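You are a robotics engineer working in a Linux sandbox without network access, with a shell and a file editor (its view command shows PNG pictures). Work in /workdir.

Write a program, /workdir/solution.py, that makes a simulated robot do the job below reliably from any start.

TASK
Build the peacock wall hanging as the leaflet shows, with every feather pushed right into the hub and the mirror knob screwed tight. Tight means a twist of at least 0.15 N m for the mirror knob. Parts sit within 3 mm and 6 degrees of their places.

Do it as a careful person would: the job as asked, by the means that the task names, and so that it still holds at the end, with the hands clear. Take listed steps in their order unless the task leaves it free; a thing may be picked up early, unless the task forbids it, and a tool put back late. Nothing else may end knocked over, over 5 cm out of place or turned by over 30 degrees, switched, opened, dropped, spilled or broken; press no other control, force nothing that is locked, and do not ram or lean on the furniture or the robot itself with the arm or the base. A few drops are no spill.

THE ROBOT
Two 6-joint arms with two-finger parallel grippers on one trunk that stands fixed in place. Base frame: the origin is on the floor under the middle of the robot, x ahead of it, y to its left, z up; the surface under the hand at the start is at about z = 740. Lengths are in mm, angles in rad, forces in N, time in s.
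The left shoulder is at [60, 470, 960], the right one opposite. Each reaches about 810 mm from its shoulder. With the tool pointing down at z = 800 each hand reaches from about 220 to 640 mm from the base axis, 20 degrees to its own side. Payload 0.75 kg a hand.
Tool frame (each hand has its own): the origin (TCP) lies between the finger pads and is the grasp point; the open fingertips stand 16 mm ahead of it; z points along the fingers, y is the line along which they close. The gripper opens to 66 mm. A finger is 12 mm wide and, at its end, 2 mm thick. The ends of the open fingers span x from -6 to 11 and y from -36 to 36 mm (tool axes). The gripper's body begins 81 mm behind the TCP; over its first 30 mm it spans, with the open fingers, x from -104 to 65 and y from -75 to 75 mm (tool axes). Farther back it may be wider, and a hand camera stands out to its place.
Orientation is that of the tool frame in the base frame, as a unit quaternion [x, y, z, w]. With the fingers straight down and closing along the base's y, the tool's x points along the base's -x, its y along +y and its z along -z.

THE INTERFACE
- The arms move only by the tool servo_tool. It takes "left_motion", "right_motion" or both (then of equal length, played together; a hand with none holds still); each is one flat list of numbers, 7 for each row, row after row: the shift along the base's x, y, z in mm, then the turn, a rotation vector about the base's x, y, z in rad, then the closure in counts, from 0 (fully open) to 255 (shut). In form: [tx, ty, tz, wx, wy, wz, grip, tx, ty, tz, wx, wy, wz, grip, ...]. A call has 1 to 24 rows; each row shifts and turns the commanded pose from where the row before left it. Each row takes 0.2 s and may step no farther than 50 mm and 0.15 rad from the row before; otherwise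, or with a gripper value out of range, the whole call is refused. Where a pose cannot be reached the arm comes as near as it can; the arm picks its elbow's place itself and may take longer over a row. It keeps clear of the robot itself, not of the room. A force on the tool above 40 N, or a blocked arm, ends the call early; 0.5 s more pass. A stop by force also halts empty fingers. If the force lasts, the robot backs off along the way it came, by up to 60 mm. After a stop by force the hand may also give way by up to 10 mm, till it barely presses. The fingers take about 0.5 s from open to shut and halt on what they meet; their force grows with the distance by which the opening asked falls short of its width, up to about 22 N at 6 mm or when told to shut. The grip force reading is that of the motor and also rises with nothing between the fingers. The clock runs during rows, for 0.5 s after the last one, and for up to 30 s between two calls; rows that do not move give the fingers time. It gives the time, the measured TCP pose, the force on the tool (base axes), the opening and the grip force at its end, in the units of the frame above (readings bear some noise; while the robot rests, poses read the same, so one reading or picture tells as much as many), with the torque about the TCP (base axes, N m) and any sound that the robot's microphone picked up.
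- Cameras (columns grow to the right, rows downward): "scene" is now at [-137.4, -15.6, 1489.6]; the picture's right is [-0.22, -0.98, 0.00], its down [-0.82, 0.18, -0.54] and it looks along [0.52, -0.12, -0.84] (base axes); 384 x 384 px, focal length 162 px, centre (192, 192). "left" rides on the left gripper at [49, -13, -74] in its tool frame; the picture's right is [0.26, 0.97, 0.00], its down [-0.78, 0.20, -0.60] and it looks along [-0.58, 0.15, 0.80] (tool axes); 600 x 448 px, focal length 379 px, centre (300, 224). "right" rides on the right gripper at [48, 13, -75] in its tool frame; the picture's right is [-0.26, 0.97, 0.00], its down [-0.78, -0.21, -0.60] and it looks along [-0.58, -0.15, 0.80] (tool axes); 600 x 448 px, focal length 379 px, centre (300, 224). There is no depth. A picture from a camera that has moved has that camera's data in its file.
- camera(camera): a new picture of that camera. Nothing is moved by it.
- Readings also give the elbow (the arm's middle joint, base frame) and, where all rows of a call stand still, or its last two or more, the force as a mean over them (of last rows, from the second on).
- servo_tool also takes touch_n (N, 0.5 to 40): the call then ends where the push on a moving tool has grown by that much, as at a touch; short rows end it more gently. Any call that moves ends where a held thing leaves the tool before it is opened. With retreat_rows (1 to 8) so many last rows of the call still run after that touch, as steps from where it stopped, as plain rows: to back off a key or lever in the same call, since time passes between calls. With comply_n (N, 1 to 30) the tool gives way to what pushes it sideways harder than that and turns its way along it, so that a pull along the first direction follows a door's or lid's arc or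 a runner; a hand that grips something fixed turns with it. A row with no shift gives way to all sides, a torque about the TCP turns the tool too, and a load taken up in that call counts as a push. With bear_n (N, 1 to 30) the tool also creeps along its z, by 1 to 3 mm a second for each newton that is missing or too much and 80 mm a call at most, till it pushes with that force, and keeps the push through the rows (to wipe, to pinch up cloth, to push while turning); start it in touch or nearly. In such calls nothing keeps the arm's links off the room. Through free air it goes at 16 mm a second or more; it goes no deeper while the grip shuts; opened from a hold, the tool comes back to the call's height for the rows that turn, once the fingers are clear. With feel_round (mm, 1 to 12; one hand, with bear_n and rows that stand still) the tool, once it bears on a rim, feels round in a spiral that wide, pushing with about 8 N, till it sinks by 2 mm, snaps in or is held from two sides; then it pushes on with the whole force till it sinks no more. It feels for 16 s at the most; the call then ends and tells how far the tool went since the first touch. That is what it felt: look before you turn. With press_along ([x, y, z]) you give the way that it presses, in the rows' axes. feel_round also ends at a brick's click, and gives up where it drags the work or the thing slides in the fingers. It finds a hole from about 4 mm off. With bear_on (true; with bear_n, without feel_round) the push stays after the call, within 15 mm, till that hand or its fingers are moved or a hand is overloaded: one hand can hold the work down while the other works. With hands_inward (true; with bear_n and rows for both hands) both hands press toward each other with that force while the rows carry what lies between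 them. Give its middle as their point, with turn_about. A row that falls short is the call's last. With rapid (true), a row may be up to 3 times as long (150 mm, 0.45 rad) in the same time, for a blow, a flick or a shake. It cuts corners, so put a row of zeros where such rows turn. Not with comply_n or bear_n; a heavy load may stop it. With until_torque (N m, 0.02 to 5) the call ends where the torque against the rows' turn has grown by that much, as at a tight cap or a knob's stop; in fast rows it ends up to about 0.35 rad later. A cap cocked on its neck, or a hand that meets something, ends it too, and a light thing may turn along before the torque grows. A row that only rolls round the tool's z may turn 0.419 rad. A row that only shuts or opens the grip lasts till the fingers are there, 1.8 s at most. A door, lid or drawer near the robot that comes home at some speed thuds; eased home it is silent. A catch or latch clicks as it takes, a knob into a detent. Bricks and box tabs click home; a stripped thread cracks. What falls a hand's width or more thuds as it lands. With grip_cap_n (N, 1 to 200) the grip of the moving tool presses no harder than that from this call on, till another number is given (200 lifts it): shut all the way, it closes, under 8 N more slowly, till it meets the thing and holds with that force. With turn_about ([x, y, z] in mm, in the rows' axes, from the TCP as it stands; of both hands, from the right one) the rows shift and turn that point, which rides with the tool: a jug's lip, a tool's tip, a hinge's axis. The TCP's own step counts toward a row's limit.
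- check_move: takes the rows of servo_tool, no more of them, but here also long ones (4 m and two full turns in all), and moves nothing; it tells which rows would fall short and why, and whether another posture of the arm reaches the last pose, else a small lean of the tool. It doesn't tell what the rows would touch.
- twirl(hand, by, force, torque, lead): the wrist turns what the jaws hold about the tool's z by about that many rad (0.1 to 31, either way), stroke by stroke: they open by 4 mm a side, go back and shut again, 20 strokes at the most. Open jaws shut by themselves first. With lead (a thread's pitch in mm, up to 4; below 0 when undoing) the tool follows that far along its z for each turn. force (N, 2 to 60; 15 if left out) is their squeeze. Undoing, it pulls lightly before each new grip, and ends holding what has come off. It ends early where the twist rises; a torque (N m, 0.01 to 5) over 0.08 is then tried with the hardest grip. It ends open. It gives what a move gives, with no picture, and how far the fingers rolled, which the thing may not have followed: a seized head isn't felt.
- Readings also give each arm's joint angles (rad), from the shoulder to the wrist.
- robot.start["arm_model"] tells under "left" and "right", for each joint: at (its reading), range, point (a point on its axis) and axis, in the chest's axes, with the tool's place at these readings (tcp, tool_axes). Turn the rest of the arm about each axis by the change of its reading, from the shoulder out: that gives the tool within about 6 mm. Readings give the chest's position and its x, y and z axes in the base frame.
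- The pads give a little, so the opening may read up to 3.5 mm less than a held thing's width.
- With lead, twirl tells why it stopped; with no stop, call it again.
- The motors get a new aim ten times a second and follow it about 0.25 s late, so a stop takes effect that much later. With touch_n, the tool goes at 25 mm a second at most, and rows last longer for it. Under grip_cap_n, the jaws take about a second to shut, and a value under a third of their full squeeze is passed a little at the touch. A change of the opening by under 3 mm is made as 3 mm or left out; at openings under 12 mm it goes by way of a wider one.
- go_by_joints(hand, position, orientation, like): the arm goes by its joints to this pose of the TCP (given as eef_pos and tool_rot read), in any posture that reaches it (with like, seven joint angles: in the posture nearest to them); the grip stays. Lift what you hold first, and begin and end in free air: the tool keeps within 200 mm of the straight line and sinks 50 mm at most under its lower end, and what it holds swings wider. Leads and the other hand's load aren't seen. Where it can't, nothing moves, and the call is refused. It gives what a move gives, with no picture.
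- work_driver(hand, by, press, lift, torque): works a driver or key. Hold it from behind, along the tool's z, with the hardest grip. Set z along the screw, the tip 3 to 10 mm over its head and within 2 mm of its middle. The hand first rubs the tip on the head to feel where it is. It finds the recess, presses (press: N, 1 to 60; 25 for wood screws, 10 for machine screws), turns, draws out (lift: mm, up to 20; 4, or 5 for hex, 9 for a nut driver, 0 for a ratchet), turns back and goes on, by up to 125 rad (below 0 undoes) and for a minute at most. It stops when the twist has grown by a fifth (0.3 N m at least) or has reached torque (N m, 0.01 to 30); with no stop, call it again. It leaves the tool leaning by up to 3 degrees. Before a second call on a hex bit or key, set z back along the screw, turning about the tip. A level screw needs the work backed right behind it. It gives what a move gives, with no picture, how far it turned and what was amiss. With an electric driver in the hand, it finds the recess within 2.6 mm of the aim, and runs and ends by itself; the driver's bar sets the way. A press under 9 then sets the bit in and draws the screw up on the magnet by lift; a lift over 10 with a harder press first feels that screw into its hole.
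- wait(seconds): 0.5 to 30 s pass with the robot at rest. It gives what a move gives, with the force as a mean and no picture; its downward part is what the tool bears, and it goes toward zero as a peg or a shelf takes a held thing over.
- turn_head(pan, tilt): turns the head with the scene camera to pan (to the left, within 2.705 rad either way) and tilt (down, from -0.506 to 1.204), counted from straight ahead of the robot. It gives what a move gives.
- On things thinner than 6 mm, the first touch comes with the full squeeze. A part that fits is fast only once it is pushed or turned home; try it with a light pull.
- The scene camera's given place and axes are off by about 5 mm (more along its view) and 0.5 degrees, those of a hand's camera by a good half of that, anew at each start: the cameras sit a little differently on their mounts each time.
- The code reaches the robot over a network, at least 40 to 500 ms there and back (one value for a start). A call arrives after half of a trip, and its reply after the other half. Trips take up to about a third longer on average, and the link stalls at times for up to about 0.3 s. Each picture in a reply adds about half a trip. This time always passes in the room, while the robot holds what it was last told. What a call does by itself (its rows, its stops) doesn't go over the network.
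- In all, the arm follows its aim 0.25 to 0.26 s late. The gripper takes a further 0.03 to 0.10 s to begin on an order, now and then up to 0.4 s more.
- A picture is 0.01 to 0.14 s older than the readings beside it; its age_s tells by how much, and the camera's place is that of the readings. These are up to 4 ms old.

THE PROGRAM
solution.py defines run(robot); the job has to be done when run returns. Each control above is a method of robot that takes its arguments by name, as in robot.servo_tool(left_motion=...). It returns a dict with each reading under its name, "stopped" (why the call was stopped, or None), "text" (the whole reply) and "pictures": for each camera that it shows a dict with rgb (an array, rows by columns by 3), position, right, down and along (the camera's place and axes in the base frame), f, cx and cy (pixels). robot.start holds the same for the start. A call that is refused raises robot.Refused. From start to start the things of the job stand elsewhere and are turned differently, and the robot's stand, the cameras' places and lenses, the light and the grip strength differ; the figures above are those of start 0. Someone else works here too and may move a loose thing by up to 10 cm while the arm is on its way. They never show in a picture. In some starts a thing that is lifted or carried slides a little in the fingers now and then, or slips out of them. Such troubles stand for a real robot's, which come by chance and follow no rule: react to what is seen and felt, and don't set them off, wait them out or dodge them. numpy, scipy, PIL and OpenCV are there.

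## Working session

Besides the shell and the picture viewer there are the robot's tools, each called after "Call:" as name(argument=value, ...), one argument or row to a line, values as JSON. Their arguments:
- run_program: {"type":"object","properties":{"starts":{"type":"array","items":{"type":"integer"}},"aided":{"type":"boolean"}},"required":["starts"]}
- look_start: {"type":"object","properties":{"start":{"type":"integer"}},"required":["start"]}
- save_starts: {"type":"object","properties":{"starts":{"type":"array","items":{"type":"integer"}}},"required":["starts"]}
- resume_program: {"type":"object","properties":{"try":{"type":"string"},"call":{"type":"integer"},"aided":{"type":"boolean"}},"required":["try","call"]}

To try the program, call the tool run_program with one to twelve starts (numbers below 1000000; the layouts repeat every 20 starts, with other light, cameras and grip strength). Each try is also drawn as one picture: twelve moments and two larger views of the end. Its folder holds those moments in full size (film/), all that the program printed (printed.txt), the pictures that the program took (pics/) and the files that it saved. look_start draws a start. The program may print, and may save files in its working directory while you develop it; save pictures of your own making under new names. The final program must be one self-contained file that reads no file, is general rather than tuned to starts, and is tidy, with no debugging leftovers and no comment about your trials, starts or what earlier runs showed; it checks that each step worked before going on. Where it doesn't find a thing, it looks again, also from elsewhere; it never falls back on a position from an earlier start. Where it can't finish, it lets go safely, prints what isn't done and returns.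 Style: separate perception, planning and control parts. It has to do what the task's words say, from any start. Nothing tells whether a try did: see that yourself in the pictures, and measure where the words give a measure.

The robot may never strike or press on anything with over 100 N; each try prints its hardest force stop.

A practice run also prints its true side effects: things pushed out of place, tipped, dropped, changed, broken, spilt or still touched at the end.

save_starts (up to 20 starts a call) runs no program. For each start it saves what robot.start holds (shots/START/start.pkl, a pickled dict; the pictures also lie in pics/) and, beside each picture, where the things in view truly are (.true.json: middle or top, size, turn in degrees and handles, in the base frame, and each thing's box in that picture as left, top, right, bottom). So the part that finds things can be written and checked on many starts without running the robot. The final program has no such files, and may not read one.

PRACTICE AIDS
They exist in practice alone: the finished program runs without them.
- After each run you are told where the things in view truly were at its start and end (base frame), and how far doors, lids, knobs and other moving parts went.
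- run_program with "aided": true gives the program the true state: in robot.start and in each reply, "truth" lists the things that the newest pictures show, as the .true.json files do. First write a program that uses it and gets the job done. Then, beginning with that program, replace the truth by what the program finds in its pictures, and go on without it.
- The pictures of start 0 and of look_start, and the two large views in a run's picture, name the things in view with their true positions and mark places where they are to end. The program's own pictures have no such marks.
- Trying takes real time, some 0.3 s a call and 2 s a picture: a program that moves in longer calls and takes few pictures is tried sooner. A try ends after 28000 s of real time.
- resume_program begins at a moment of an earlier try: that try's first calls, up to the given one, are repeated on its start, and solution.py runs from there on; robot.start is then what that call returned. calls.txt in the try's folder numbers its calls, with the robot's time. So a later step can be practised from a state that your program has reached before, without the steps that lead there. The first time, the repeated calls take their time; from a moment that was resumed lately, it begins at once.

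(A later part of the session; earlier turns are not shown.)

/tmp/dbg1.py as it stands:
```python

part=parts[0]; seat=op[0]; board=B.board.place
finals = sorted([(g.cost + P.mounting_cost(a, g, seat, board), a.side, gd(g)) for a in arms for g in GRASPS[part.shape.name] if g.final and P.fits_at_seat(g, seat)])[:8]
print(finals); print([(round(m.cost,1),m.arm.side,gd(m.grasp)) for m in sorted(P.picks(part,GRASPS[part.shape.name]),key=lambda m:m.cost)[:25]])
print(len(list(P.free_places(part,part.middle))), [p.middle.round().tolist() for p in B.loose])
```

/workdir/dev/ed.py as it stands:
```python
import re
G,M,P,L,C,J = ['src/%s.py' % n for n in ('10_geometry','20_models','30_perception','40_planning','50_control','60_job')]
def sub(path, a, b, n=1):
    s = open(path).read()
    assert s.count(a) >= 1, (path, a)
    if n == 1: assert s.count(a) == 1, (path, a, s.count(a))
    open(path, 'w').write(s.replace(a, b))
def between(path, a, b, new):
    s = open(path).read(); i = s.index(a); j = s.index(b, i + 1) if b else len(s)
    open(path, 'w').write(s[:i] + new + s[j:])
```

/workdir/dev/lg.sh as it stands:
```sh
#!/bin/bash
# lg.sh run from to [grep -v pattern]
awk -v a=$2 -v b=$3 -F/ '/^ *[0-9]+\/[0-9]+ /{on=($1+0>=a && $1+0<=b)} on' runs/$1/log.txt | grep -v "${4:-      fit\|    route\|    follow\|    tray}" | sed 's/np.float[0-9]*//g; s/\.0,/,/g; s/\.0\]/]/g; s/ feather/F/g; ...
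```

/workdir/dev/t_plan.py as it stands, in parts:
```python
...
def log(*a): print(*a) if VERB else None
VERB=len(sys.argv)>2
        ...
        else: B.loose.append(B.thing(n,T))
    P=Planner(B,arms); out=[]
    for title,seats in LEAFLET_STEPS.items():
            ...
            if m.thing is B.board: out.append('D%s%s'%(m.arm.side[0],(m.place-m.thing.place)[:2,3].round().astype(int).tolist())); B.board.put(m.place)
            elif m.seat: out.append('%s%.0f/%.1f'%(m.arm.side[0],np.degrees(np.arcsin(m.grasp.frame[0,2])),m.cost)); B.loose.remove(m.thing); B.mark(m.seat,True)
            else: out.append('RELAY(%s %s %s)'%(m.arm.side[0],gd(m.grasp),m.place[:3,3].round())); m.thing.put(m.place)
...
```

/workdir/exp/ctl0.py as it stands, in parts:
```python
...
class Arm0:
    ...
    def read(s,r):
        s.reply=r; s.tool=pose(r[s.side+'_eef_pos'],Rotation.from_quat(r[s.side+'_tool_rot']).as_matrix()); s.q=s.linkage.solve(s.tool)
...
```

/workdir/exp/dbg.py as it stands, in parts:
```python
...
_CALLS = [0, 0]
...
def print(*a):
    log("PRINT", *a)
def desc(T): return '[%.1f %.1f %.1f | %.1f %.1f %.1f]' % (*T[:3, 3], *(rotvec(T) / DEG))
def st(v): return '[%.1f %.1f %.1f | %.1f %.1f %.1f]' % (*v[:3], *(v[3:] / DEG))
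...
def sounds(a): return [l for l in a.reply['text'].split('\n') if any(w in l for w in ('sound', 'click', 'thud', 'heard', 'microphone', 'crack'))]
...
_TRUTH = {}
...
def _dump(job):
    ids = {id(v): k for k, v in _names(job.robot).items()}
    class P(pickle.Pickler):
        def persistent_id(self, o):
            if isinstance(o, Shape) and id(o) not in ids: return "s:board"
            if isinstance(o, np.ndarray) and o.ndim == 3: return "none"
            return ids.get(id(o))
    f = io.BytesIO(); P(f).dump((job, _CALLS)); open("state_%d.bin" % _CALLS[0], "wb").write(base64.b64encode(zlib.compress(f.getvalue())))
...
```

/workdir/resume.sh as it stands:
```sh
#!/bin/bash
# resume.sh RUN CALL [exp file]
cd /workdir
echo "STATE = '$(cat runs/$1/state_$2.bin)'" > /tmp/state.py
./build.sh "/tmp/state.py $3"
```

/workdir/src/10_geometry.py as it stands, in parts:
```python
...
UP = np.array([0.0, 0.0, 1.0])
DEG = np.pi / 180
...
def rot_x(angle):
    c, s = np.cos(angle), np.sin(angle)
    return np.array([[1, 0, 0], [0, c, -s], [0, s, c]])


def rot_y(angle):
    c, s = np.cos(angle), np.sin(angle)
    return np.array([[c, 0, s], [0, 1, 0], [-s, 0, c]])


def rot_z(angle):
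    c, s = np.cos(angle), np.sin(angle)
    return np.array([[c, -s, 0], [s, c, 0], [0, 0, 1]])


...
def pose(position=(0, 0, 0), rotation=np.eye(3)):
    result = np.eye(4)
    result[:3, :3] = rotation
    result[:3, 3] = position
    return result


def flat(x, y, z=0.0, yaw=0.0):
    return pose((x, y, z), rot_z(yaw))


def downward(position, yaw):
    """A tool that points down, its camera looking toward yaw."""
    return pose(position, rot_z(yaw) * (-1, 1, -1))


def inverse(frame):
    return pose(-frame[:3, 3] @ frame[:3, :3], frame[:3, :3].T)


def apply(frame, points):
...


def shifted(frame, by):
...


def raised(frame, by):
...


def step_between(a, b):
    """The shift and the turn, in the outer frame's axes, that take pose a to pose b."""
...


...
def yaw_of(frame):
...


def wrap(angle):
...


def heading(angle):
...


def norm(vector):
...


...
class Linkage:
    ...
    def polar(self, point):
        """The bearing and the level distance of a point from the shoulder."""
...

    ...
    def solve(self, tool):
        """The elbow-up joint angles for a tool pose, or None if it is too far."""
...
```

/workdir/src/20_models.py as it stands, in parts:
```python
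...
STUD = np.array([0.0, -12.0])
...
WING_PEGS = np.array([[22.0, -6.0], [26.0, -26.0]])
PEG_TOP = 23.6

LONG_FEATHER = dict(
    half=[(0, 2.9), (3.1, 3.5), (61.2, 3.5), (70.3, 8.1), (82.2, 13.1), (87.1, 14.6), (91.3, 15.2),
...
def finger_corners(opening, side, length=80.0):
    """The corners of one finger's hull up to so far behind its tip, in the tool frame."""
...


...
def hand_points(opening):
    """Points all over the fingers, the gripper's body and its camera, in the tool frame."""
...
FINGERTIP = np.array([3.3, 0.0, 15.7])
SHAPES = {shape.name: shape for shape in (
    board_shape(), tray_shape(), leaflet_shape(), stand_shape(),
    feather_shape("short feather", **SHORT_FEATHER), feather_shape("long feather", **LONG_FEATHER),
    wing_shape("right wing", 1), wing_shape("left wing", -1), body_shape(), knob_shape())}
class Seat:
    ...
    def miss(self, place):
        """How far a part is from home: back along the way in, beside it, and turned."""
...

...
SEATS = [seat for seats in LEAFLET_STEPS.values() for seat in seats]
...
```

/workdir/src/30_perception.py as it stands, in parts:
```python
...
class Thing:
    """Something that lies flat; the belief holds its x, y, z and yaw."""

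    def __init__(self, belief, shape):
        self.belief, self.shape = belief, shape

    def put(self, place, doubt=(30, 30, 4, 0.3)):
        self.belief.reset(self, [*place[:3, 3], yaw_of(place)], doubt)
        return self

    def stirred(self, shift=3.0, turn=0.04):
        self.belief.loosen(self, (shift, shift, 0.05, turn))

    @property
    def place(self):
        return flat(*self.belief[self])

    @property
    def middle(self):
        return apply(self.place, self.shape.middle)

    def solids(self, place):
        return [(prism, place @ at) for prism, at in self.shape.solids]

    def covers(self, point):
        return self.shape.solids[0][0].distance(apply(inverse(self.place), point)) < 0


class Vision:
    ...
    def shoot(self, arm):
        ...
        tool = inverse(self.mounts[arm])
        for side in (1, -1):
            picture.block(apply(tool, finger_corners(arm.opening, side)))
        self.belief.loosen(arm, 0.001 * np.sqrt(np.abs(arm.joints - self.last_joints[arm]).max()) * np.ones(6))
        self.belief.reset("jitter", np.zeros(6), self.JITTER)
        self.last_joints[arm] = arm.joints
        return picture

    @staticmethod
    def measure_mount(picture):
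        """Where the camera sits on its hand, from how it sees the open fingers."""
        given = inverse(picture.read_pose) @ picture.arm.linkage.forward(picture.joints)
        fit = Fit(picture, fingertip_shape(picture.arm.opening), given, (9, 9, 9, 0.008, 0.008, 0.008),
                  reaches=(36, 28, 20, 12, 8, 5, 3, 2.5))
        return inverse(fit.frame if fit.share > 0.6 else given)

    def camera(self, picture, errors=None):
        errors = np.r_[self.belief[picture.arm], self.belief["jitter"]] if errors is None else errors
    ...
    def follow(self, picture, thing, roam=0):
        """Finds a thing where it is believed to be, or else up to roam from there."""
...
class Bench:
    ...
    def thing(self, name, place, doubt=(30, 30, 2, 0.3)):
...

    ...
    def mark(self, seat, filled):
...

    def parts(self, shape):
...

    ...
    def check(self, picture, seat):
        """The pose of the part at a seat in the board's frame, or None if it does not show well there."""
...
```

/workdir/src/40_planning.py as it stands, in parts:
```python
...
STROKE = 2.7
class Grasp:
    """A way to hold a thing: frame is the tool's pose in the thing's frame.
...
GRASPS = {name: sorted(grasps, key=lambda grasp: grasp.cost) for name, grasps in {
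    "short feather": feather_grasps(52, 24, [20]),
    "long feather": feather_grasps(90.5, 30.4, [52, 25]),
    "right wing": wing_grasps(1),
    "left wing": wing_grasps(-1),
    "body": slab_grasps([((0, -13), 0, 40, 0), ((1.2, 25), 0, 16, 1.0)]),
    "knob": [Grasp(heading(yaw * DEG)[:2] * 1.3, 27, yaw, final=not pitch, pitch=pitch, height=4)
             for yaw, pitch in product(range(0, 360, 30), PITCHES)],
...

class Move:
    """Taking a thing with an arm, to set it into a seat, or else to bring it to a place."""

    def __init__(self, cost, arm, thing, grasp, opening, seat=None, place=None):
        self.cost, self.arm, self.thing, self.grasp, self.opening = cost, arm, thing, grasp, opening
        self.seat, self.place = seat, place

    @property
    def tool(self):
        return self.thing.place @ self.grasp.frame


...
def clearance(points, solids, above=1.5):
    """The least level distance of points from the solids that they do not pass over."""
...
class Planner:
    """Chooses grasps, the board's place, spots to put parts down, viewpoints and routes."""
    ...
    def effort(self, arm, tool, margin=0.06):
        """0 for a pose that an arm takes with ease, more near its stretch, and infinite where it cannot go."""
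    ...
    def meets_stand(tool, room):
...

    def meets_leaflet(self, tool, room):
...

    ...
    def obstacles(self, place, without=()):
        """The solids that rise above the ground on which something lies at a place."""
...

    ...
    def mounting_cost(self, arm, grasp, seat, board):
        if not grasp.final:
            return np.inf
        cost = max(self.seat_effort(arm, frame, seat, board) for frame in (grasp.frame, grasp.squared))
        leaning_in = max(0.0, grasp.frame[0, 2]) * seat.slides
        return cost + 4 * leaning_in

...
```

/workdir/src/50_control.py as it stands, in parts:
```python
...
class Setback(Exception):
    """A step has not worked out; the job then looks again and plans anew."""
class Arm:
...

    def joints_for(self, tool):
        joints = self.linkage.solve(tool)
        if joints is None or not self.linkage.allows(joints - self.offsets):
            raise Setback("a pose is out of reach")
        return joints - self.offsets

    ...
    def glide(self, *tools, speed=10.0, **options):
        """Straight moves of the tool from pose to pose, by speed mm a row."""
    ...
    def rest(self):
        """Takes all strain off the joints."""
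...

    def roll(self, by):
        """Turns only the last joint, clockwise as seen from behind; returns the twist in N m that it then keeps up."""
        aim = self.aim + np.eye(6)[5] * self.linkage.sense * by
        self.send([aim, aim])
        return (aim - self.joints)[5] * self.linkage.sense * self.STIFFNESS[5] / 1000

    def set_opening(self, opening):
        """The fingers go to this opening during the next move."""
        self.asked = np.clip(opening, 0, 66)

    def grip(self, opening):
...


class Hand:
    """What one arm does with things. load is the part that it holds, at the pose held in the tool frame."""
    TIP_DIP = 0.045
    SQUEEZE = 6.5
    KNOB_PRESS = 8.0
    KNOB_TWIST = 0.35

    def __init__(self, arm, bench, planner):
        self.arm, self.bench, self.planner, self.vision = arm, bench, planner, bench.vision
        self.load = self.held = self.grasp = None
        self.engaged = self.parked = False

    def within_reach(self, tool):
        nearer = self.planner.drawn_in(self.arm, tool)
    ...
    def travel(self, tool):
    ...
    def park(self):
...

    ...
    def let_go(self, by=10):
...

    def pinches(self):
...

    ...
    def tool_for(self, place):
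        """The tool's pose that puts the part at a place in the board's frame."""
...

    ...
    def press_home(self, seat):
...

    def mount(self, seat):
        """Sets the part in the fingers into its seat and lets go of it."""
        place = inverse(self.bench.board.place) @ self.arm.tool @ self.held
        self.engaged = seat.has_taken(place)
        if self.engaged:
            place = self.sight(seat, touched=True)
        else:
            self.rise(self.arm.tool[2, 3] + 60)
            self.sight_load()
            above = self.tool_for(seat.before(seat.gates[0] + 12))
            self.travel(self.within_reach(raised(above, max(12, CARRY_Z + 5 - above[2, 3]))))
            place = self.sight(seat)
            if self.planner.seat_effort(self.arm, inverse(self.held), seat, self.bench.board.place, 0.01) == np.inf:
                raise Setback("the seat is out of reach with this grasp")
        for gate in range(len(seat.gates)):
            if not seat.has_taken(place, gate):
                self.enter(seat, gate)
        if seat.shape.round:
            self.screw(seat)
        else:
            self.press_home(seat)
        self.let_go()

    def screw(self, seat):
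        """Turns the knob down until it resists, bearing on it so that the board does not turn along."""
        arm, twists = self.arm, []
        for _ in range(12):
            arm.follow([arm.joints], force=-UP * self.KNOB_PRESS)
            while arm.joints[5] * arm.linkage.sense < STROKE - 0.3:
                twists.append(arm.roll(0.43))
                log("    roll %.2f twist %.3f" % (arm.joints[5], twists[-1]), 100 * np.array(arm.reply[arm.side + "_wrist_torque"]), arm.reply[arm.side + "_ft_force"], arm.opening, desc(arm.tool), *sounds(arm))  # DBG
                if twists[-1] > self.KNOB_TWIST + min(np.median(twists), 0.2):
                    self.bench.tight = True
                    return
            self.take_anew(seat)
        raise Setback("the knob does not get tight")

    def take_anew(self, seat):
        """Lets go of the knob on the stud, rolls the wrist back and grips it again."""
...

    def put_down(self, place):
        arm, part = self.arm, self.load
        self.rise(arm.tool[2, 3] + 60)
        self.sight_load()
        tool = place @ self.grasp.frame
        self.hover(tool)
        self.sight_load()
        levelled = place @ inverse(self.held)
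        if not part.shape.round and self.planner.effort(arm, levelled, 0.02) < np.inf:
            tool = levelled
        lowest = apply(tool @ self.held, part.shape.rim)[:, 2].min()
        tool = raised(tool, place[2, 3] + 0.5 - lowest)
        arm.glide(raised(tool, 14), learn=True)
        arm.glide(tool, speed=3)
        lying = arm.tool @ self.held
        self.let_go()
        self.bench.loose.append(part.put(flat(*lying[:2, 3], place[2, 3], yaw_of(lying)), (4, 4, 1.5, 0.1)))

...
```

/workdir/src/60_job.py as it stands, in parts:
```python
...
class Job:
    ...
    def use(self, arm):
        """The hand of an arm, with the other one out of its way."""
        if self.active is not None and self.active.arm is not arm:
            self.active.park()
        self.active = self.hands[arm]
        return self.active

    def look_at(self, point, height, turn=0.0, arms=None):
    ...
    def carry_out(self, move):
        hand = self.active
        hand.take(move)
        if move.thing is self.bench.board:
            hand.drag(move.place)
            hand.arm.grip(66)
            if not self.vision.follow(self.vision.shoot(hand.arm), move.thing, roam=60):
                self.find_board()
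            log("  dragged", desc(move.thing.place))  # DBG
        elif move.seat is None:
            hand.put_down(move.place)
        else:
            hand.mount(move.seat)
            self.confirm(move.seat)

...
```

```bash
cd /workdir && grep "stroke\|truth\| knob \[\|sight\|PRINT S" runs/024_start3/log.txt | cut -c1-210; ls runs/024_start3 | grep state | tr '\n' ' '; tail -2 runs/024_start3/calls.txt
```

```text
 492/000 MOVE right knob [472.5 -413.4 743.0 | 0.0 0.0 -0.0] w27 lean(0 -0) cost 0.0 seat 12
 504/004   sight [-1.1 1.4 34.4 | -0.0 1.9 24.1] board moved [-0.3 -0.4 -0.0 | 0.0 0.0 0.0]
 506/005   sight [1.2 -0.9 15.6 | 0.3 2.0 23.5] board moved [0.1 -0.2 -0.0 | 0.0 0.0 0.0]
 508/006   sight [-0.3 -0.0 6.3 | -0.1 1.8 23.3] board moved [-0.4 -0.3 -0.0 | 0.0 0.0 0.3]
 515/006 stroke 0 0.06/0.09/26.0/810 0.07/0.10/25.8/810 0.08/0.10/25.8/810 0.03/0.14/25.8/810 -0.01/0.13/25.8/810 0.17/0.14/25.8/809 [-0.2 -0.3 -0.2]
 520/007   knob [-0.2 0.0 5.5 | -0.3 1.2 -0.0] board moved [-1.2 -1.0 0.0 | 0.0 0.0 -1.1]
 523/007 truth [('board', [380.0, 55.0, 766.0], 5.0), (' knob', [385.0, -2.0, 797.0], -1.0)]
 530/007 stroke 1 0.03/0.11/24.2/802 0.11/0.07/24.0/802 0.01/0.07/24.0/802 0.12/0.11/24.0/803 0.06/0.10/24.0/803 0.12/0.12/24.0/803 [-0.8  0.4  0.6]
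 535/008   knob [-0.0 0.2 4.6 | -0.5 1.0 -0.0] board moved [-3.3 -1.2 -0.0 | 0.0 0.0 -2.5]
 538/008 truth [('board', [378.0, 54.0, 766.0], 3.0), (' knob', [381.0, -2.0, 796.0], 71.0)]
 545/008 stroke 2 0.07/0.09/25.8/805 0.04/0.12/25.8/804 -0.01/0.07/25.8/805 0.11/0.09/25.8/805 0.02/0.11/25.8/805 0.20/0.09/25.8/805 [-0.  -1.2  0.5]
 550/009   knob [-0.2 -0.0 3.7 | -0.5 1.0 -0.0] board moved [-1.7 -0.4 -0.0 | 0.0 0.0 -1.6]
 553/009 truth [('board', [378.0, 54.0, 766.0], 1.0), (' knob', [380.0, -3.0, 795.0], 136.0)]
 560/009 stroke 3 0.17/0.17/24.2/802 0.18/0.16/24.2/801 0.18/0.30/24.2/802 0.15/0.27/24.2/802 0.15/0.14/24.2/803 0.19/0.15/24.2/801 [-3.2  0.3 -0.2]
 565/010   knob [-0.5 0.1 3.1 | -0.5 1.1 -0.0] board moved [-3.4 -0.2 -0.0 | 0.0 0.0 -6.5]
 568/010 truth [('board', [379.0, 53.0, 766.0], -5.0), (' knob', [374.0, -3.0, 794.0], -151.0)]
 575/010 stroke 4 0.14/0.15/25.8/804 0.05/0.00/25.8/804 0.07/0.09/25.8/805 0.05/0.08/25.8/806 0.20/0.12/25.8/804 0.11/0.07/25.8/804 [-2.3  0.2 -0.2]
 580/011   knob [-0.2 0.1 2.5 | -0.4 1.0 0.0] board moved [-4.4 -0.1 -0.0 | 0.0 0.0 -3.7]
 583/011 truth [('board', [379.0, 53.0, 766.0], -9.0), (' knob', [370.0, -3.0, 794.0], -86.0)]
 590/011 stroke 5 0.19/0.10/24.8/804 0.11/0.11/24.6/804 0.17/0.09/24.6/805 0.14/0.14/24.6/806 0.11/0.08/24.6/806 0.27/0.11/24.6/805 [-0.2  0.2 -0.8]
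 595/012   knob [-0.2 -0.2 1.7 | -0.7 1.0 0.0] board moved [-2.9 0.2 0.0 | 0.0 0.0 -2.1]
 598/012 truth [('board', [377.0, 53.0, 766.0], -11.0), (' knob', [366.0, -3.0, 793.0], -17.0)]
state_492.bin state_523.bin state_538.bin state_553.bin state_568.bin state_583.bin state_598.bin 597 1108.7 s servo_tool
598 1110.3 s servo_tool
```

```bash
cd /workdir && python3 - <<'EOF'
exec(open('dev/ed.py').read())
sub(L, '''    @staticmethod
    def parking(arm):''', '''    def holding_pose(self, arm):
        """Shut fingers on a bare spot of the board, leaning away from the hand that turns the knob; or None."""
        board, options = self.bench.board.place, []
        stud = apply(board, (*STUD, 0))
        home = np.arctan2(*(arm.linkage.shoulder - stud)[1::-1])
        solids = self.obstacles(board)
        for spot, swing, lean, roll in product(BARE_SPOTS, (0, 0.5, -0.5), (35, 45), range(0, 360, 90)):
            point = apply(board, (*spot, 0))
            away = np.arctan2(*(point - stud)[1::-1]) + swing
            tool = pose(point, rot_z(away) @ rot_y(lean * DEG) @ rot_x(np.pi) @ rot_z(roll * DEG)) @ pose(-FINGERTIP)
            points = apply(tool, hand_points(0))
            tool = raised(tool, point[2] - points[:, 2].min())
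            apart = np.linalg.norm((points - stud)[:, :2], axis=1) - np.where(points[:, 2] > stud[2] + 100, 150, 80)
            cost = abs(wrap(away - home)) + self.effort(arm, tool) + self.effort(arm, raised(tool, 70), 0.03)
            if cost < 3 and abs(wrap(away - home)) < 1.5 and apart.min() > 0 and clearance(points, solids, 10) > 10:
                options.append((cost + (roll % 180 > 0) - min(apart.min(), 40) / 40, tool))
        return min(options, key=lambda option: option[0], default=(0, None))[1]

    @staticmethod
    def parking(arm):''')
sub(M, "PEG_TOP = 23.6\n", "PEG_TOP = 23.6\nBARE_SPOTS = [(-128, -38), (-114, 66), (-45, 124), (45, 124), (114, 66), (128, -38), (-85, -42), (85, -42)]\n")
sub(C, '''    def screw(self, seat):''', '''    def hold_board(self):
        """Bears on the board with shut fingers, if it can."""
        tool = self.planner.holding_pose(self.arm)
        log("  hold", tool is not None and desc(tool))  # DBG
        if tool is not None:
            self.arm.set_opening(0)
            self.travel(raised(tool, 70))
            self.arm.glide(raised(tool, 10), learn=True)
            self.arm.glide(raised(tool, -2), speed=2)
            self.arm.follow([self.arm.joints], force=-UP * self.HOLDING_FORCE)
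            log("  holding", st(step_between(tool, self.arm.tool)), self.arm.reply[self.arm.side + "_ft_force"])  # DBG

    def screw(self, seat):''')
sub(C, "    KNOB_PRESS = 8.0\n", "    HOLDING_FORCE = 10.0\n")
sub(C, '''        return (aim - self.joints)[5] * self.linkage.sense * self.STIFFNESS[5] / 1000
''', '''        return self.reply[self.side + "_wrist_torque"] @ -self.tool[:3, 2]
''')
s=open('dev/t_plan.py').read()
s=s.replace("            elif m.seat: out","            elif m.seat and m.seat.shape.round:\n                h=P.holding_pose([a for a in arms if a is not m.arm][0]); out.append('K'+m.arm.side[0]+(' NOHOLD' if h is None else str((h[:3,3]-B.board.place[:3,3]).round())+str(h[:3,2].round(1)))); B.mark(m.seat,True)\n            elif m.seat: out")
s=s.replace("    P=Planner(B,arms)","    if not B.parts(SHAPES['knob']): B.loose.append(B.thing('knob',shifted(B.parts(SHAPES['body'])[0].place,(-100,0,0))))\n    P=Planner(B,arms)")
open('dev/t_plan.py','w').write(s)
EOF
cat > exp/m.py <<'EOF'
def rl(arm, by):
    t = arm.roll(by)
    return "%.2f/%.1f%s" % (t, arm.opening, sounds(arm) or "")
def knob_truth(job, arm):
    job.vision.shoot(arm)
    t = _TRUTH.get(_CALLS[1], []); t = t["things"] if isinstance(t, dict) else t
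    return [(x["name"][-5:], x["centre"], x["yaw"]) for x in t if "knob" in x["name"] or "board" in x["name"]]
def resumed(job):
    left, hand = job.hands.values(); arm = hand.arm; seat = SEATS[12]
    GRASPS["knob"][0].frame = Grasp((2.3, 0), 27, 0, height=6.5).frame
    left.hold_board()
    log("stroke", *[rl(arm, 0.86) for _ in range(6)], left.arm.reply["left_ft_force"])
    hand.take_anew(seat); arm.grip(15); _dump(job)
    log("truth", knob_truth(job, arm), desc(arm.tool))
    for k in range(26):
        log("stroke", rl(arm, 0.2), round(arm.joints[5] / DEG), knob_truth(job, arm), arm.tool[:3, 3])
    hand.let_go(); log("truth", knob_truth(job, arm))
EOF
./resume.sh 024_start3 598 exp/m.py; timeout 570 python3 dev/t_plan.py "range(20)" 2>&1 | sed 's/ .*|\(.*|\)/\1/' | cut -c1-130
```

```text
0 Kr[ 27. 143.  16.][-0.1 -0.7 -0.7] | 10s
1 Kr NOHOLD | 6s
2 RELAY(r w27 t0 c0.0 [244.   0. 740.]) Kl NOHOLD | 12s
3 Kr[ 37. 141.  16.][-0.2 -0.7 -0.7] | 11s
4 Kr[ 13. 145.  16.][-0.1 -0.7 -0.7] | 10s
5 Kr[ 25. 143.  16.][-0.1 -0.7 -0.7] | 7s
6 RELAY(r w27 t0 c0.0 [305. -30. 740.]) Kl[ -10. -145.   16.][ 0.   0.7 -0.7] | 9s
7 Kr NOHOLD | 13s
8 RELAY(r w27 t0 c0.0 [285. -30. 750.]) Kl[   1. -145.   16.][-0.   0.7 -0.7] | 5s
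9 Kr NOHOLD | 21s
10 Kr NOHOLD | 20s
11 Kr[ 84. 118.  16.][-0.4 -0.5 -0.7] | 8s
12 Kr NOHOLD | 9s
13 Kr NOHOLD | 4s
14 Kr[ 78. 122.  16.][-0.3 -0.6 -0.7] | 6s
15 Kr[ 74. 125.  16.][-0.4 -0.6 -0.7] | 8s
16 RELAY(r w27 t20 c1.8 [310. 120. 750.]) Kl[  25. -143.   16.][-0.1  0.7 -0.7] | 15s
17 Kr[ 69. 128.  16.][-0.4 -0.6 -0.7] | 5s
18 Kr[ 82. 120.  16.][-0.4 -0.6 -0.7] | 4s
19 Kr[ 63. 131.  16.][-0.3 -0.6 -0.7] | 7s
```

Call:
resume_program(
  try="024_start3",
  call=598,
  aided=true,
)

```text
start 3: the program ran to its end; ended at 1187 s after 58 calls; force stops 0; side effects: pc board is still touched; pc knob is still touched; picture: runs/025_start3/film.png
truly, at the start (base frame, mm): peacock board middle [481.0, 7.0, 766.0], turned 5.0 degrees; long feather middle [369.0, 314.0, 750.0], turned -82.0 degrees; short feather middle [400.0, -266.0, 750.0], turned 0.0 degrees; long feather middle [427.0, 322.0, 750.0], turned -82.0 degrees; short feather middle [400.0, -322.0, 750.0], turned 0.0 degrees; long feather middle [484.0, 330.0, 750.0], turned -82.0 degrees; short feather middle [400.0, -378.0, 750.0], turned 0.0 degrees; long feather middle [542.0, 338.0, 750.0], turned -82.0 degrees; short feather middle [400.0, -434.0, 750.0], turned 0.0 degrees; long feather middle [599.0, 346.0, 750.0], turned -82.0 degrees; peacock wing middle [487.0, -268.0, 750.0], turned -176.0 degrees; peacock wing middle [599.0, -303.0, 750.0], turned -90.0 degrees; peacock body middle [577.0, -417.0, 750.0], turned -90.0 degrees; mirror knob middle [474.0, -416.0, 752.0], turned -90.0 degrees; long feather tray middle [484.0, 330.0, 746.0], turned -82.0 degrees; peacock piece tray middle [500.0, -350.0, 746.0], turned -90.0 degrees
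truly, at the end (base frame, mm): peacock board middle [378.0, 52.0, 766.0], turned -12.0 degrees; long feather middle [327.0, 85.0, 755.0], turned 119.0 degrees; short feather middle [404.0, 63.0, 755.0], turned 57.0 degrees; short feather middle [321.0, 51.0, 755.0], turned 138.0 degrees; long feather middle [387.0, 95.0, 755.0], turned 78.0 degrees; short feather middle [360.0, 72.0, 755.0], turned 98.0 degrees; long feather middle [290.0, 38.0, 755.0], turned 160.0 degrees; peacock wing middle [335.0, -2.0, 770.0], turned -12.0 degrees; peacock wing middle [396.0, -15.0, 770.0], turned -12.0 degrees; peacock body middle [373.0, 22.0, 780.0], turned -11.0 degrees; mirror knob middle [367.0, -4.0, 792.0], turned -110.0 degrees; long feather tray middle [484.0, 330.0, 746.0], turned -82.0 degrees; peacock leaflet middle [814.0, 56.0, 873.0], turned -84.0 degrees; peacock piece tray middle [500.0, -350.0, 746.0], turned -90.0 degrees
 656/021 PRINT CRASH Traceback (most recent call last):
  File "solution.py", line 2168, in run
    globals().get("resumed", Job.build)(job)
    ~~~~~~~~~~~~~~~~~~~~~~~~~~~~~~~~~~~^^^^^
  File "solution.py", line 2095, in resumed
    log("stroke", rl(arm, 0.2), round(arm.joints[5] / DEG), knob_truth(job, arm), arm.tool[:3, 3])
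                  ~~^^^^^^^^^^
  File "solution.py", line 2081, in rl
    t = arm.roll(by)
  File "solution.py", line 1552, in roll
    self.send([aim, aim])
    ~~~~~~~~~^^^^^^^^^^^^
  File "solution.py", line 1520, in send
    raise Setback(self.reply["stopped"] or "the arm fell short")
<run_path>.Setback: stopped in row 3 (right hand): the held thing left the tool; the commanded pose is now the measured one

{} moves 0 [656, 21] real 246 cpu 1
```

```bash
cd /workdir && dev/lg.sh 025_start3 0 999 "route\|tray\|follow\|check\|^left\|^right_[ejt]\|^chest\|^head\|^time" 170 | sed "s/'//g; s/board, //; s/ knob, //" | head -50
```

```text
 598/000 hold [438.7 135.5 766.9 | 70.5 -119.2 29.2]
 602/000 holding [2.7 -1.1 -3.2 | 0.2 -0.6 -0.1] [-10.2, 5.4, 26]
 608/000 stroke 0.07/25.8 0.07/25.8 0.10/25.8 0.13/25.8 0.12/25.8 0.10/25.8 [-10.2, 5.4, 26]
 613/001 knob [-0.0 -0.0 1.1 | -0.3 0.5 -0] board moved [0.1 -0.2 0.0 | 0.0 0.0 -0.4]
 617/002 truth [([377, 52, 766], -12.0), ([366, -3, 792], 48.0)] [363.3 -2.6 806.8 | 172.8 50.0 0]
 619/003 stroke 0.09/24.8 -142 [([377, 52, 766], -12.0), ([366, -3, 792], 37.0)] [362.8 -2.2 807. ]
 621/004 stroke 0.08/24.8 -130 [([377, 52, 766], -12.0), ([366, -3, 792], 26.0)] [362.7 -2.2 807. ]
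 623/005 stroke 0.09/24.8 -118 [([377, 52, 766], -12.0), ([366, -3, 792], 14.0)] [362.9 -2.3 807. ]
 625/006 stroke 0.07/24.8 -107 [([377, 52, 766], -12.0), ([366, -3, 792], 3.0)] [363.1 -2.2 806.8]
 627/007 stroke 0.07/24.8 -96 [([378, 52, 766], -12.0), ([366, -3, 792], -8.0)] [362.8 -2.1 806.7]
 629/008 stroke 0.13/24.8 -84 [([378, 52, 766], -12.0), ([366, -4, 792], -19.0)] [362.9 -1.8 806.9]
 631/009 stroke 0.13/24.8 -73 [([378, 52, 766], -12.0), ([366, -4, 792], -31.0)] [363. -2. 806.3]
 633/010 stroke 0.08/24.8 -61 [([378, 52, 766], -12.0), ([366, -4, 792], -42.0)] [363.1 -2. 806.3]
 635/011 stroke 0.14/24.8 -50 [([378, 52, 766], -12.0), ([366, -4, 792], -53.0)] [363.1 -2. 806.3]
 637/012 stroke 0.09/24.8 -38 [([378, 52, 766], -12.0), ([366, -4, 792], -65.0)] [363.2 -2. 806.3]
 639/013 stroke 0.13/24.8 -27 [([378, 52, 766], -12.0), ([366, -4, 792], -76.0)] [363.2 -2.1 806.2]
 641/014 stroke 0.16/24.8 -15 [([378, 52, 766], -12.0), ([366, -4, 792], -88.0)] [363.3 -1.8 806.5]
 643/015 stroke 0.24/24.6 -4 [([378, 52, 766], -12.0), ([366, -4, 792], -97.0)] [363.3 -2.2 806.5]
 645/016 stroke 0.31/24.6 7 [([378, 52, 766], -12.0), ([366, -4, 792], -103.0)] [362.8 -2.9 806.4]
 647/017 stroke 0.37/25.0 19 [([378, 52, 766], -12.0), ([366, -4, 792], -106.0)] [362. -4. 806.3]
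 649/018 stroke 0.05/24.8 31 [([378, 52, 766], -12.0), ([366, -4, 792], -109.0)] [360.4 -4.6 806. ]
 651/019 stroke 0.15/23.4 42 [([378, 52, 766], -12.0), ([366, -4, 792], -109.0)] [357.4 -4.4 806. ]
 653/020 stroke 0.06/20.2 54 [([378, 52, 766], -12.0), ([366, -4, 792], -109.0)] [353.6 -3.7 804.9]
 655/021 stroke 0.06/16.8 65 [([378, 52, 766], -12.0), ([366, -4, 792], -110.0)] [351. -1.4 805.1]
 656/021 STOP time: 1186.9
right_ft_force: [3, 4.5, 1.8]
right_wrist_torque: [-0.01, 0, 0]
right_gripper_width: 16.0
right_gripper_force: 0.9
right joints allow a turn about the tools z of: [1.745, -4.363]
stopped in row 3 (right hand): the held thing left the tool; the commanded pose is now the measured one
 656/021 PRINT CRASH Traceback (most recent call last):
 File "solution.py", line 2168, in run
 globals().get("resumed", Job.build)(job)
 ~~~~~~~~~~~~~~~~~~~~~~~~~~~~~~~~~~~^^^^^
 File "solution.py", line 2095, in resumed
 log("stroke", rl(arm, 0.2), round(arm.joints[5] / DEG), knob_truth(job, arm), arm.tool[:3, 3])
 ~~^^^^^^^^^^
 File "solution.py", line 2081, in rl
 t = arm.roll(by)
 File "solution.py", line 1552, in roll
 self.send([aim, aim])
 ~~~~~~~~~^^^^^^^^^^^^
 File "solution.py", line 1520, in send
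 raise Setback(self.reply["stopped"] or "the arm fell short")
<run_path>.Setback: stopped in row 3 (right hand): the held thing left the tool; the commanded pose is now the measured one
```

```bash
cd /workdir && cat > /tmp/dbg2.py <<'EOF'
arm=[a for a in arms if a is not m.arm][0]; board=B.board.place; stud = apply(board, (*STUD, 0)); home = np.arctan2(*(arm.linkage.shoulder - stud)[1::-1])
print('stud',stud.round(),arm.side,round(home/DEG))
for spot in BARE_SPOTS:
  point = apply(board, (*spot, 0)); a0=np.arctan2(*(point - stud)[1::-1])
  if abs(wrap(a0-home))>1.3: continue
  for swing,lean in product((-.8,-.4,0,.4,.8),(35,45,55)):
    away=a0+swing
    tool = pose(point, rot_z(away) @ rot_y(lean * DEG) @ rot_x(np.pi) @ rot_z(0 * DEG)) @ pose(-FINGERTIP)
    points = apply(tool, hand_points(0)); q=arm.linkage.solve(tool)
    apart = np.linalg.norm((points - stud)[:, :2], axis=1) - np.where(points[:, 2] > stud[2] + 120, 145, 80)
    if q is not None and apart.min()>-5 and not P.meets_stand(tool,10): print(spot,round(wrap(a0-home),1),swing,lean,'q3 %.2f q4 %.2f q5 %.2f'%tuple(q[2:5]),'apart %.0f'%apart.min(),P.meets_leaflet(tool,25))
EOF
sed -i "s|                h=P.holding_pose|                if VERB: exec(open('/tmp/dbg2.py').read())\n                h=P.holding_pose|" dev/t_plan.py; python3 dev/t_plan.py "[13]" v | grep -v "^survey\|board cost" | cut -c1-100 | head -40
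```

```text
stud [365. -52. 750.] left 120
13 r0/0.0 r0/0.0 r-0/0.5 r0/0.5 | RELAY(l w30 t0 c0.5 [241.  30. 740.]) r0/0.0 RELAY(l w30 t0 c0.0 [
```

```bash
cd /workdir && python3 - <<'EOF'
exec(open('dev/ed.py').read())
between(L, "    def holding_pose(self, arm):", "    @staticmethod\n    def parking", '''    def holding_pose(self, arm):
        """Shut fingers on a bare spot of the board, leaning away from the hand that turns the knob; or None."""
        board, options = self.bench.board.place, []
        stud, solids = apply(board, (*STUD, 0)), self.obstacles(board)
        home = np.arctan2(*(arm.linkage.shoulder - stud)[1::-1])
        for spot, swing, lean, roll in product(BARE_SPOTS, np.arange(-60, 61, 15), (35, 45, 55), range(0, 360, 90)):
            point = apply(board, (*spot, 0))
            slant = rot_z(home + swing * DEG) @ rot_y(lean * DEG) @ rot_x(np.pi) @ rot_z(roll * DEG)
            tool = pose(point, slant) @ pose(-FINGERTIP)
            tool = raised(tool, point[2] - apply(tool, finger_corners(0, 1)[:4])[:, 2].min())
            points = apply(tool, hand_points(0))
            apart = np.linalg.norm((points - stud)[:, :2], axis=1) - np.where(points[:, 2] > stud[2] + 115, 145, 80)
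            if apart.min() > 0 and points[:, 2].min() > stud[2] - 3 and clearance(points, solids, 10) > 10:
                cost = self.effort(arm, tool) + self.effort(arm, raised(tool, 70), 0.03)
                options.append((cost + abs(swing) / 60 + lean / 30 + (roll > 0) - min(apart.min(), 40) / 40, tool))
        cost, tool = min(options, key=lambda option: option[0], default=(np.inf, None))
        return tool if cost < np.inf else None

''')
sub(M, "BARE_SPOTS = [(-128, -38), (-114, 66), (-45, 124), (45, 124), (114, 66), (128, -38), (-85, -42), (85, -42)]", "BARE_SPOTS = [(x * side, y) for x, y in ((45, 124), (114, 66), (130, -42), (105, -46)) for side in (1, -1)]")
EOF
timeout 570 python3 dev/t_plan.py "[1,2,7,9,10,12,13,3,11]" 2>&1 | sed 's/ .*|\(.*|\)/\1/' | cut -c1-130
```

```text
1 Kr NOHOLD | 6s
2 RELAY(r w27 t0 c0.0 [244.   0. 740.]) Kl NOHOLD | 12s
7 Kr NOHOLD | 12s
9 Kr NOHOLD | 19s
10 Kr NOHOLD | 19s
12 Kr NOHOLD | 8s
13 Kr NOHOLD | 4s
3 Kr[ 37. 138.  16.][-0.2 -0.8 -0.6] | 11s
11 Kr[ 79. 118.  16.][-0.2 -0.8 -0.6] | 8s
```

```bash
cd /workdir && cat > /tmp/dbg2.py <<'EOF'
arm=[a for a in arms if a is not m.arm][0]; board=B.board.place; stud = apply(board, (*STUD, 0)); home = np.arctan2(*(arm.linkage.shoulder - stud)[1::-1])
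print('stud',stud.round(),arm.side,round(home/DEG),round(yaw_of(board)/DEG),B.leaflet.place[:2,3]); R=[]
for spot,swing,lean,roll in product(BARE_SPOTS,np.arange(-75, 76, 15),(35,45,55,65),(0,90,180,270)):
    point = apply(board, (*spot, 0)); 
    tool = pose(point, rot_z(home+swing*DEG) @ rot_y(lean * DEG) @ rot_x(np.pi) @ rot_z(roll * DEG)) @ pose(-FINGERTIP)
    points = apply(tool, hand_points(0)); q=arm.linkage.solve(tool)
    apart = np.linalg.norm((points - stud)[:, :2], axis=1) - np.where(points[:, 2] > stud[2] + 115, 145, 80)
    if q is not None and points[:,2].min()>746 and P.effort(arm,tool)<9: R.append((round(apart.min()),spot,int(swing),lean,roll,q[2:5].round(2).tolist(),round(clearance(points,P.obstacles(board),10)),round(P.effort(arm,raised(tool,70),.03),1)))
for r in sorted(R,reverse=True)[:6]: print(r)
EOF
python3 dev/t_plan.py "[13,2,9]" v | grep -v "^survey\|board cost" | cut -c1-100 | head -40
```

```text
stud [365. -52. 750.] left 120 -166 [635. -60.]
(-36, (-130, -42), -45, 55, 0, [0.99, 1.14, 1.04], 24, 0.0)
(-41, (-130, -42), -45, 45, 90, [0.99, 0.92, 0.99], 24, inf)
(-47, (-105, -46), -45, 55, 0, [1.15, 1.2, 0.98], 24, 0.0)
(-49, (-105, -46), -45, 45, 270, [1.1, 0.96, 0.94], 24, 0.0)
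(-49, (-105, -46), -45, 45, 90, [1.14, 0.97, 0.92], 24, inf)
(-50, (-105, -46), -60, 35, 180, [0.76, 0.65, 1.21], 24, 0.0)
13 r0/0.0 r0/0.0 r-0/0.5 r0/0.5 | RELAY(l w30 t0 c0.5 [241.  30. 740.]) r0/0.0 RELAY(l w30 t0 c0.0 [
stud [357.  54. 750.] right -120 -15 [640.  95.]
(-30, (105, -46), 60, 45, 270, [0.86, 0.85, 1.21], 24, 0.0)
(-33, (130, -42), 45, 55, 0, [1.04, 1.15, 1.03], 24, 0.0)
(-35, (130, -42), 45, 45, 90, [0.98, 0.92, 1.0], 24, 0.0)
(-37, (130, -42), 45, 45, 270, [1.03, 0.93, 0.98], 24, inf)
(-45, (105, -46), 45, 55, 0, [1.18, 1.21, 0.98], 24, 0.0)
(-47, (105, -46), 45, 45, 270, [1.18, 0.98, 0.91], 24, 0.0)
2 Dl[-20, -30] Dl[-20, -40] r0/0.0 r10/1.7 RELAY(r w24 t0 c0.0 [ 274. -272.  745.]) r10/1.2 RELAY(r 
stud [369.  10. 750.] left 124 168 [580.  35.]
(-85, (130, -42), -75, 45, 90, [1.86, 1.11, 0.91], 24, 0.0)
(-86, (130, -42), -60, 45, 0, [2.01, 1.38, 0.74], 24, 0.0)
(-86, (130, -42), -60, 35, 180, [1.98, 1.13, 0.62], 24, 0.0)
(-86, (130, -42), -60, 35, 0, [1.97, 1.11, 0.62], 24, 0.0)
(-88, (130, -42), -75, 55, 0, [1.82, 1.23, 1.05], 24, 0.0)
(-88, (130, -42), -75, 35, 90, [1.85, 0.92, 0.79], 24, 0.0)
9 Dr[-40, -20] r0/0.0 r0/0.0 r0/0.0 r0/0.0 | l10/1.1 l10/1.1 RELAY(l w30 t10 c0.4 [459. -83. 750.]) 
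```

```bash
cd /workdir && python3 - <<'EOF'
exec(open('dev/ed.py').read())
between(L, "    def holding_pose(self, arm):", "    @staticmethod\n    def parking", '''    def holding_pose(self, turner, board):
        """The pose in which the other arm holds the board down while this one turns the knob, or None."""
        arm, = (arm for arm in self.arms if arm is not turner)
        stud, side = apply(board, (*STUD, 0)), np.sign(arm.linkage.shoulder[1])
        for hold in HOLDS:
            tool = board @ hold.frame
            if (side * (tool[1, 3] - tool[1, 2] * arm.linkage.hand - stud[1]) > 120
                    and self.effort(arm, tool) + self.effort(arm, raised(tool, 70), 0.03) < 0.5):
                return tool
        return None

''')
sub(L, '''class Move:
''', '''def board_holds():
    """Shut fingers on bare spots of the board, leaning clear of a hand that turns the knob."""
    holds = []
    for spot, yaw, pitch in product(BARE_SPOTS, range(0, 360, 15), (-50, -40, 30, 40)):
        hold = Grasp(spot, 0, yaw, pitch=pitch, height=0)
        points = apply(hold.frame, hand_points(0))
        apart = np.linalg.norm(points[:, :2] - STUD, axis=1) - np.where(points[:, 2] > 115, 145, 80)
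        hold.cost = abs(pitch) / 30 - min(apart.min(), 30) / 30
        if apart.min() > 0 and points[:, 2].min() > -1:
            holds.append(hold)
    return sorted(holds, key=lambda hold: hold.cost)


HOLDS = board_holds()


class Move:
''')
sub(L, '''        if seat.shape.round:
            tools = [downward(tool[:3, 3], arm.linkage.polar(tool[:3, 3])[0] + roll)
                     for tool, roll in product(tools[:2], np.linspace(-STROKE, STROKE, 7))]
        return max(self.effort(arm, tool, margin) for tool in tools)
''', '''        if seat.shape.round:
            tools = [downward(tool[:3, 3], arm.linkage.polar(tool[:3, 3])[0] + roll)
                     for tool, roll in product(tools[:2], np.linspace(-STROKE, STROKE, 7))]
        return max(self.effort(arm, tool, margin) for tool in tools)
''')
sub(L, '''        leaning_in = max(''', '''        if seat.shape.round and cost < np.inf and self.holding_pose(arm, board) is None:
            return np.inf
        leaning_in = max(''')
sub(L, "Grasp(heading(yaw * DEG)[:2] * 1.3, 27, yaw, final=not pitch, pitch=pitch, height=4)", "Grasp(heading(yaw * DEG)[:2] * 0.3, 27, yaw, final=not pitch, pitch=pitch, height=4)")
between(C, "    def roll(self, by):", "    def set_opening", "")
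sub(C, '''    def joints_for(self, tool):''', '''    @property
    def twist(self):
        """The torque in N m with which the tool is turned clockwise, as seen from above."""
        return self.reply[self.side + "_wrist_torque"][2]

    def joints_for(self, tool):''')
between(C, "    def hold_board(self):", "    def put_down(", '''    def hold_board(self, tool):
        """Bears on the board with shut fingers."""
        arm = self.arm
        arm.set_opening(0)
        self.travel(raised(tool, 70))
        arm.glide(raised(tool, 10), learn=True)
        arm.glide(raised(tool, -2), speed=2, force=-UP * self.HOLDING_FORCE)
        log("  holding", desc(tool), st(step_between(tool, arm.tool)), arm.reply[arm.side + "_ft_force"])  # DBG

    def screw(self, seat):
        """Turns the knob down, stroke by stroke, until it resists enough."""
        twists, peaks = [], []
        for _ in range(14):
            height = self.take_anew(seat)
            peaks.append(self.stroke(0.15 if height < 2.8 else 0.6, twists))
            if height < 2.8 and (peaks[-1] > self.KNOB_TWIST or sum(peak > self.LEAST_TWIST for peak in peaks) > 1):
                self.bench.tight = True
                return
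        raise Setback("the knob does not get tight")

    def stroke(self, step, twists):
        """Turns the knob about its own axis; returns the most by which the twist rose over that of a free knob."""
        arm, peak = self.arm, 0.0
        start, axis = arm.tool, pose((arm.tool @ self.held)[:3, 3])
        for angle in np.arange(step, 2 * STROKE + 0.01, step):
            tool = axis @ flat(0, 0, 0, -angle) @ inverse(axis) @ start
            arm.follow([arm.joints_for(tool)])
            twists.append(arm.twist)
            rise = arm.twist - np.median(twists)
            peak = max(peak, rise)
            log("    roll %.2f twist %.2f" % (angle, twists[-1]), arm.reply[arm.side + "_ft_force"], arm.opening, st(step_between(tool, arm.tool)), *sounds(arm))  # DBG
            if peak > self.KNOB_TWIST or peak > 0.15 and rise < peak - 0.1 or norm((arm.tool - tool)[:2, 3]) > 5:
                break
        return peak

    def take_anew(self, seat):
        """Lets go of the knob on the stud, rolls the wrist back and grips it again; returns its height over home."""
        arm, board = self.arm, self.bench.board
        self.grasp = GRASPS["knob"][0]
        self.held = inverse(self.grasp.frame)
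        arm.rest()
        arm.grip(self.grasp.width + 16)
        arm.follow([arm.joints_for(raised(arm.tool, 6)), arm.joints_for(self.tool_for(seat.before(20)))])
        picture = self.vision.shoot(arm)
        board.stirred()
        before = board.place  # DBG
        place = self.bench.check(picture, seat) if self.vision.follow(picture, board, roam=60) else None
        log("  knob", place is not None and desc(inverse(seat.place) @ place), "board moved", st(step_between(before, board.place)))  # DBG
        height = 0.0 if place is None else seat.miss(place)[0]
        arm.glide(self.tool_for(seat.before(max(height, 2.5))), speed=2)
        log("  down", st(step_between(self.tool_for(seat.before(max(height, 2.5))), arm.tool)))  # DBG
        arm.grip(self.grasp.width - 2 * self.SQUEEZE)
        if not self.pinches():
            raise Setback("the knob is not on the stud")
        return height

''')
sub(C, "    HOLDING_FORCE = 10.0\n    KNOB_TWIST = 0.35\n", "    HOLDING_FORCE = 7.0\n    KNOB_TWIST = 0.25\n    LEAST_TWIST = 0.18\n")
sub(C, "def mount(self, seat):", "def mount(self, seat, helper):")
sub(C, '''            self.screw(seat)
        else:
            self.press_home(seat)
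        self.let_go()
''', '''            hold = self.planner.holding_pose(self.arm, self.bench.board.place)
            if hold is None:
                raise Setback("the other hand cannot hold the board")
            helper.hold_board(hold)
            self.screw(seat)
            helper.park()
        else:
            self.press_home(seat)
        self.let_go()
''')
sub(J, "            hand.mount(move.seat)\n", "            hand.mount(move.seat, self.other(hand))\n")
sub(J, '''        if self.active is not None and self.active.arm is not arm:
            self.active.park()
        self.active = self.hands[arm]
        return self.active
''', '''        self.other(self.hands[arm]).park()
        self.active = self.hands[arm]
        return self.active

    def other(self, hand):
        return next(other for other in self.hands.values() if other is not hand)
''')
s=open('dev/t_plan.py').read()
s=s.replace("P.holding_pose([a for a in arms if a is not m.arm][0])","P.holding_pose(m.arm,B.board.place)").replace("                if VERB: exec(open('/tmp/dbg2.py').read())\n","")
open('dev/t_plan.py','w').write(s)
EOF
cat > exp/m.py <<'EOF'
def resumed(job):
    left, hand = job.hands.values(); arm = hand.arm; seat = SEATS[12]
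    left.hold_board(job.planner.holding_pose(arm, job.bench.board.place))
    Hand.KNOB_TWIST = 0.6; tw = []
    for k in range(3):
        h = hand.take_anew(seat); _dump(job)
        log("peak", hand.stroke(0.15 if k else 0.6, tw))
        t = _TRUTH.get(_CALLS[1], []); t = t["things"] if isinstance(t, dict) else t
        log("truth", [(x["name"][-5:], x["centre"], x["yaw"]) for x in t if "knob" in x["name"] or "board" in x["name"]])
    left.park(); hand.let_go()
EOF
./resume.sh 024_start3 598 exp/m.py; python3 -c "
exec(open('dev/lib.py').read()); print(len(HOLDS))"; timeout 570 python3 dev/t_plan.py "range(20)" 2>&1 | sed 's/RELAY(\([lr]\) w\([0-9]*\) t\([0-9]*\)[^)]*)/R\1\2:\3/g; s/[lr]-\?[0-9]*\/[01]\.[0-9]/./g' | cut -c1-230
```

```text
4
0 Dr[-40, 40] . . . . | . . . Rl30:21 . Dr[-20, -40] Rl7:20 . | . . | . | Kr[ 26. 140.  13.][-0.1 -0.6 -0.8] | 9s
1 Dr[-40, -20] . . . . | . Rl30:0 . Rl30:0 . Rl30:0 . Rl7:0 r20/3.1 | . . | . | Rr27:0 Kl[  55. -132.   13.][-0.2  0.6 -0.8] | 6s
2 Dl[-20, -30] Dl[-20, -40] . . Rr24:0 . Rr24:0 . | . . . l20/3.1 Dl[0, 53] Dl[0, 50] . | . . | . | Dl[0, -20] Kr[ 81. 117.  13.][-0.3 -0.6 -0.8] | 12s
3 Dr[-50, -20] Dr[-30, -20] Dr[-20, 0] . . . . | . . . . Rl30:0 r20/3.6 | . . | . | Kr[ 36. 138.  13.][-0.1 -0.6 -0.8] | 9s
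4 Dr[-40, 20] . . . Rr24:0 . | . . . Rl30:10 . Rl30:20 r20/3.3 | . . | . | Kr[ 13. 142.  13.][-0.1 -0.6 -0.8] | 9s
5 Dl[-40, -20] Dl[-40, -20] . Rr24:0 . Rr24:0 . Rr24:0 . | . . . . . | . . | . | Kr[ 24. 141.  13.][-0.1 -0.6 -0.8] | 6s
6 Dl[-50, -10] Dl[-40, -20] . . Rr24:0 . Rr24:0 . | . . . . Rl7:24 . | Rr40:5 . Rr40:0 . | Rr40:0 . | Rr27:0 Kl[  -9. -142.   13.][-0.   0.6 -0.8] | 7s
7 Dl[-40, -20] Dl[-40, -20] Dr[-40, -20] . . . . | . Rl30:0 . Rl30:0 . Rl30:0 . Rl7:26 r20/3.1 | . r0/2.2 | . | Rr27:0 Kl[  31. -139.   13.][-0.1  0.6 -0.8] | 27s
8 Dl[-30, -10] Dl[-20, 0] . . . Rr24:0 . | . . . l20/3.1 l20/3.1 | . r-19/2.4 | . | Rr27:0 Kl[   1. -143.   13.][-0.1  0.6 -0.8] | 4s
9 Dr[-40, -20] . . . . | . . Rl30:10 . Rl30:10 . Rl7:10 . | . . | . | Rr27:0 Kl[  19. -141.   13.][-0.   0.6 -0.8] | 18s
10 Dl[-30, -20] Dl[-40, 40] . . . . | . . . l20/3.1 Rl30:20 . | . r6/2.3 | . | Rr27:10 Kl[   4. -143.   13.][ 0.   0.6 -0.8] | 12s
11 Dl[-47, -7] Dl[-50, -10] Dr[-40, -20] . . . r20/3.4 | . . . Rl30:20 . Rl30:20 . | . . | . | Rr27:30 Kl[128. -62.  13.][-0.5  0.4 -0.8] | 21s
12 Dr[-40, -13] Dr[-40, -10] Dr[-40, -20] . . . . | Rl30:0 . Rl30:0 . Rl30:0 . Rl30:0 . Rl30:31 r20/3.1 | . . | . | Rr27:0 Kl[  73. -123.   13.][-0.3  0.6 -0.8] | 9s
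13 Dr[0, 20] . . . . | Rl30:0 . Rl30:0 . Rl30:0 . Rl30:0 . Rl30:0 r20/3.1 | . . | . | Rr27:0 Kl[ -14. -142.   13.][ 0.   0.6 -0.8] | 6s
14 Dr[-10, 30] Dr[-20, 20] . . Rr24:0 . Rr24:0 . | . . . . . | . . | . | Kr[-16. 142.  13.][-0.  -0.6 -0.8] | 6s
board [274.  50. 750.] -90 leaflet [715. 100. 740.] -4 front 255.0 [12] [(array([ 474., -336.,  759.]), -88, 78)] 24.0
15 Dl[-47, -7] Dl[-50, 10] Dl[-40, -20] . . r20/3.3 Rr24:0 . | . . . . Rl7:12 . | . . | . | STUCK | 14s
16 Dl[-40, -20] Dl[-40, -20] Dl[-40, -20] . . . Rr24:0 . | . . . l20/3.1 Rl30:12 . | r-12/2.0 Rr40:10 . | . | Rr27:20 Kl[  24. -141.   13.][-0.1  0.6 -0.8] | 14s
17 Dl[-40, -10] Dl[-40, -20] . . Rr24:0 . Rr24:0 . | . . . . l10/3.3 | . . | . | Kr[131.  55.  13.][-0.5 -0.3 -0.8] | 7s
board [307.  23. 750.] -94 leaflet [730.  40. 740.] -12 front 270.0 [12] [(array([ 467., -369.,  759.]), -91, 76)] 24.0
18 Dr[-40, 13] Dl[-40, 10] Dl[-40, 0] . . r20/3.1 Rr24:0 . | . . . l20/3.1 Rl7:24 . | . . | . | STUCK | 9s
19 Dr[-40, 7] Dr[-40, 10] Dr[-40, 0] . . . r20/3.1 | . . . . Rl30:30 r20/3.1 | . r0/2.8 | . | Kr[ 62. 129.  13.][-0.2 -0.6 -0.8] | 7s
```

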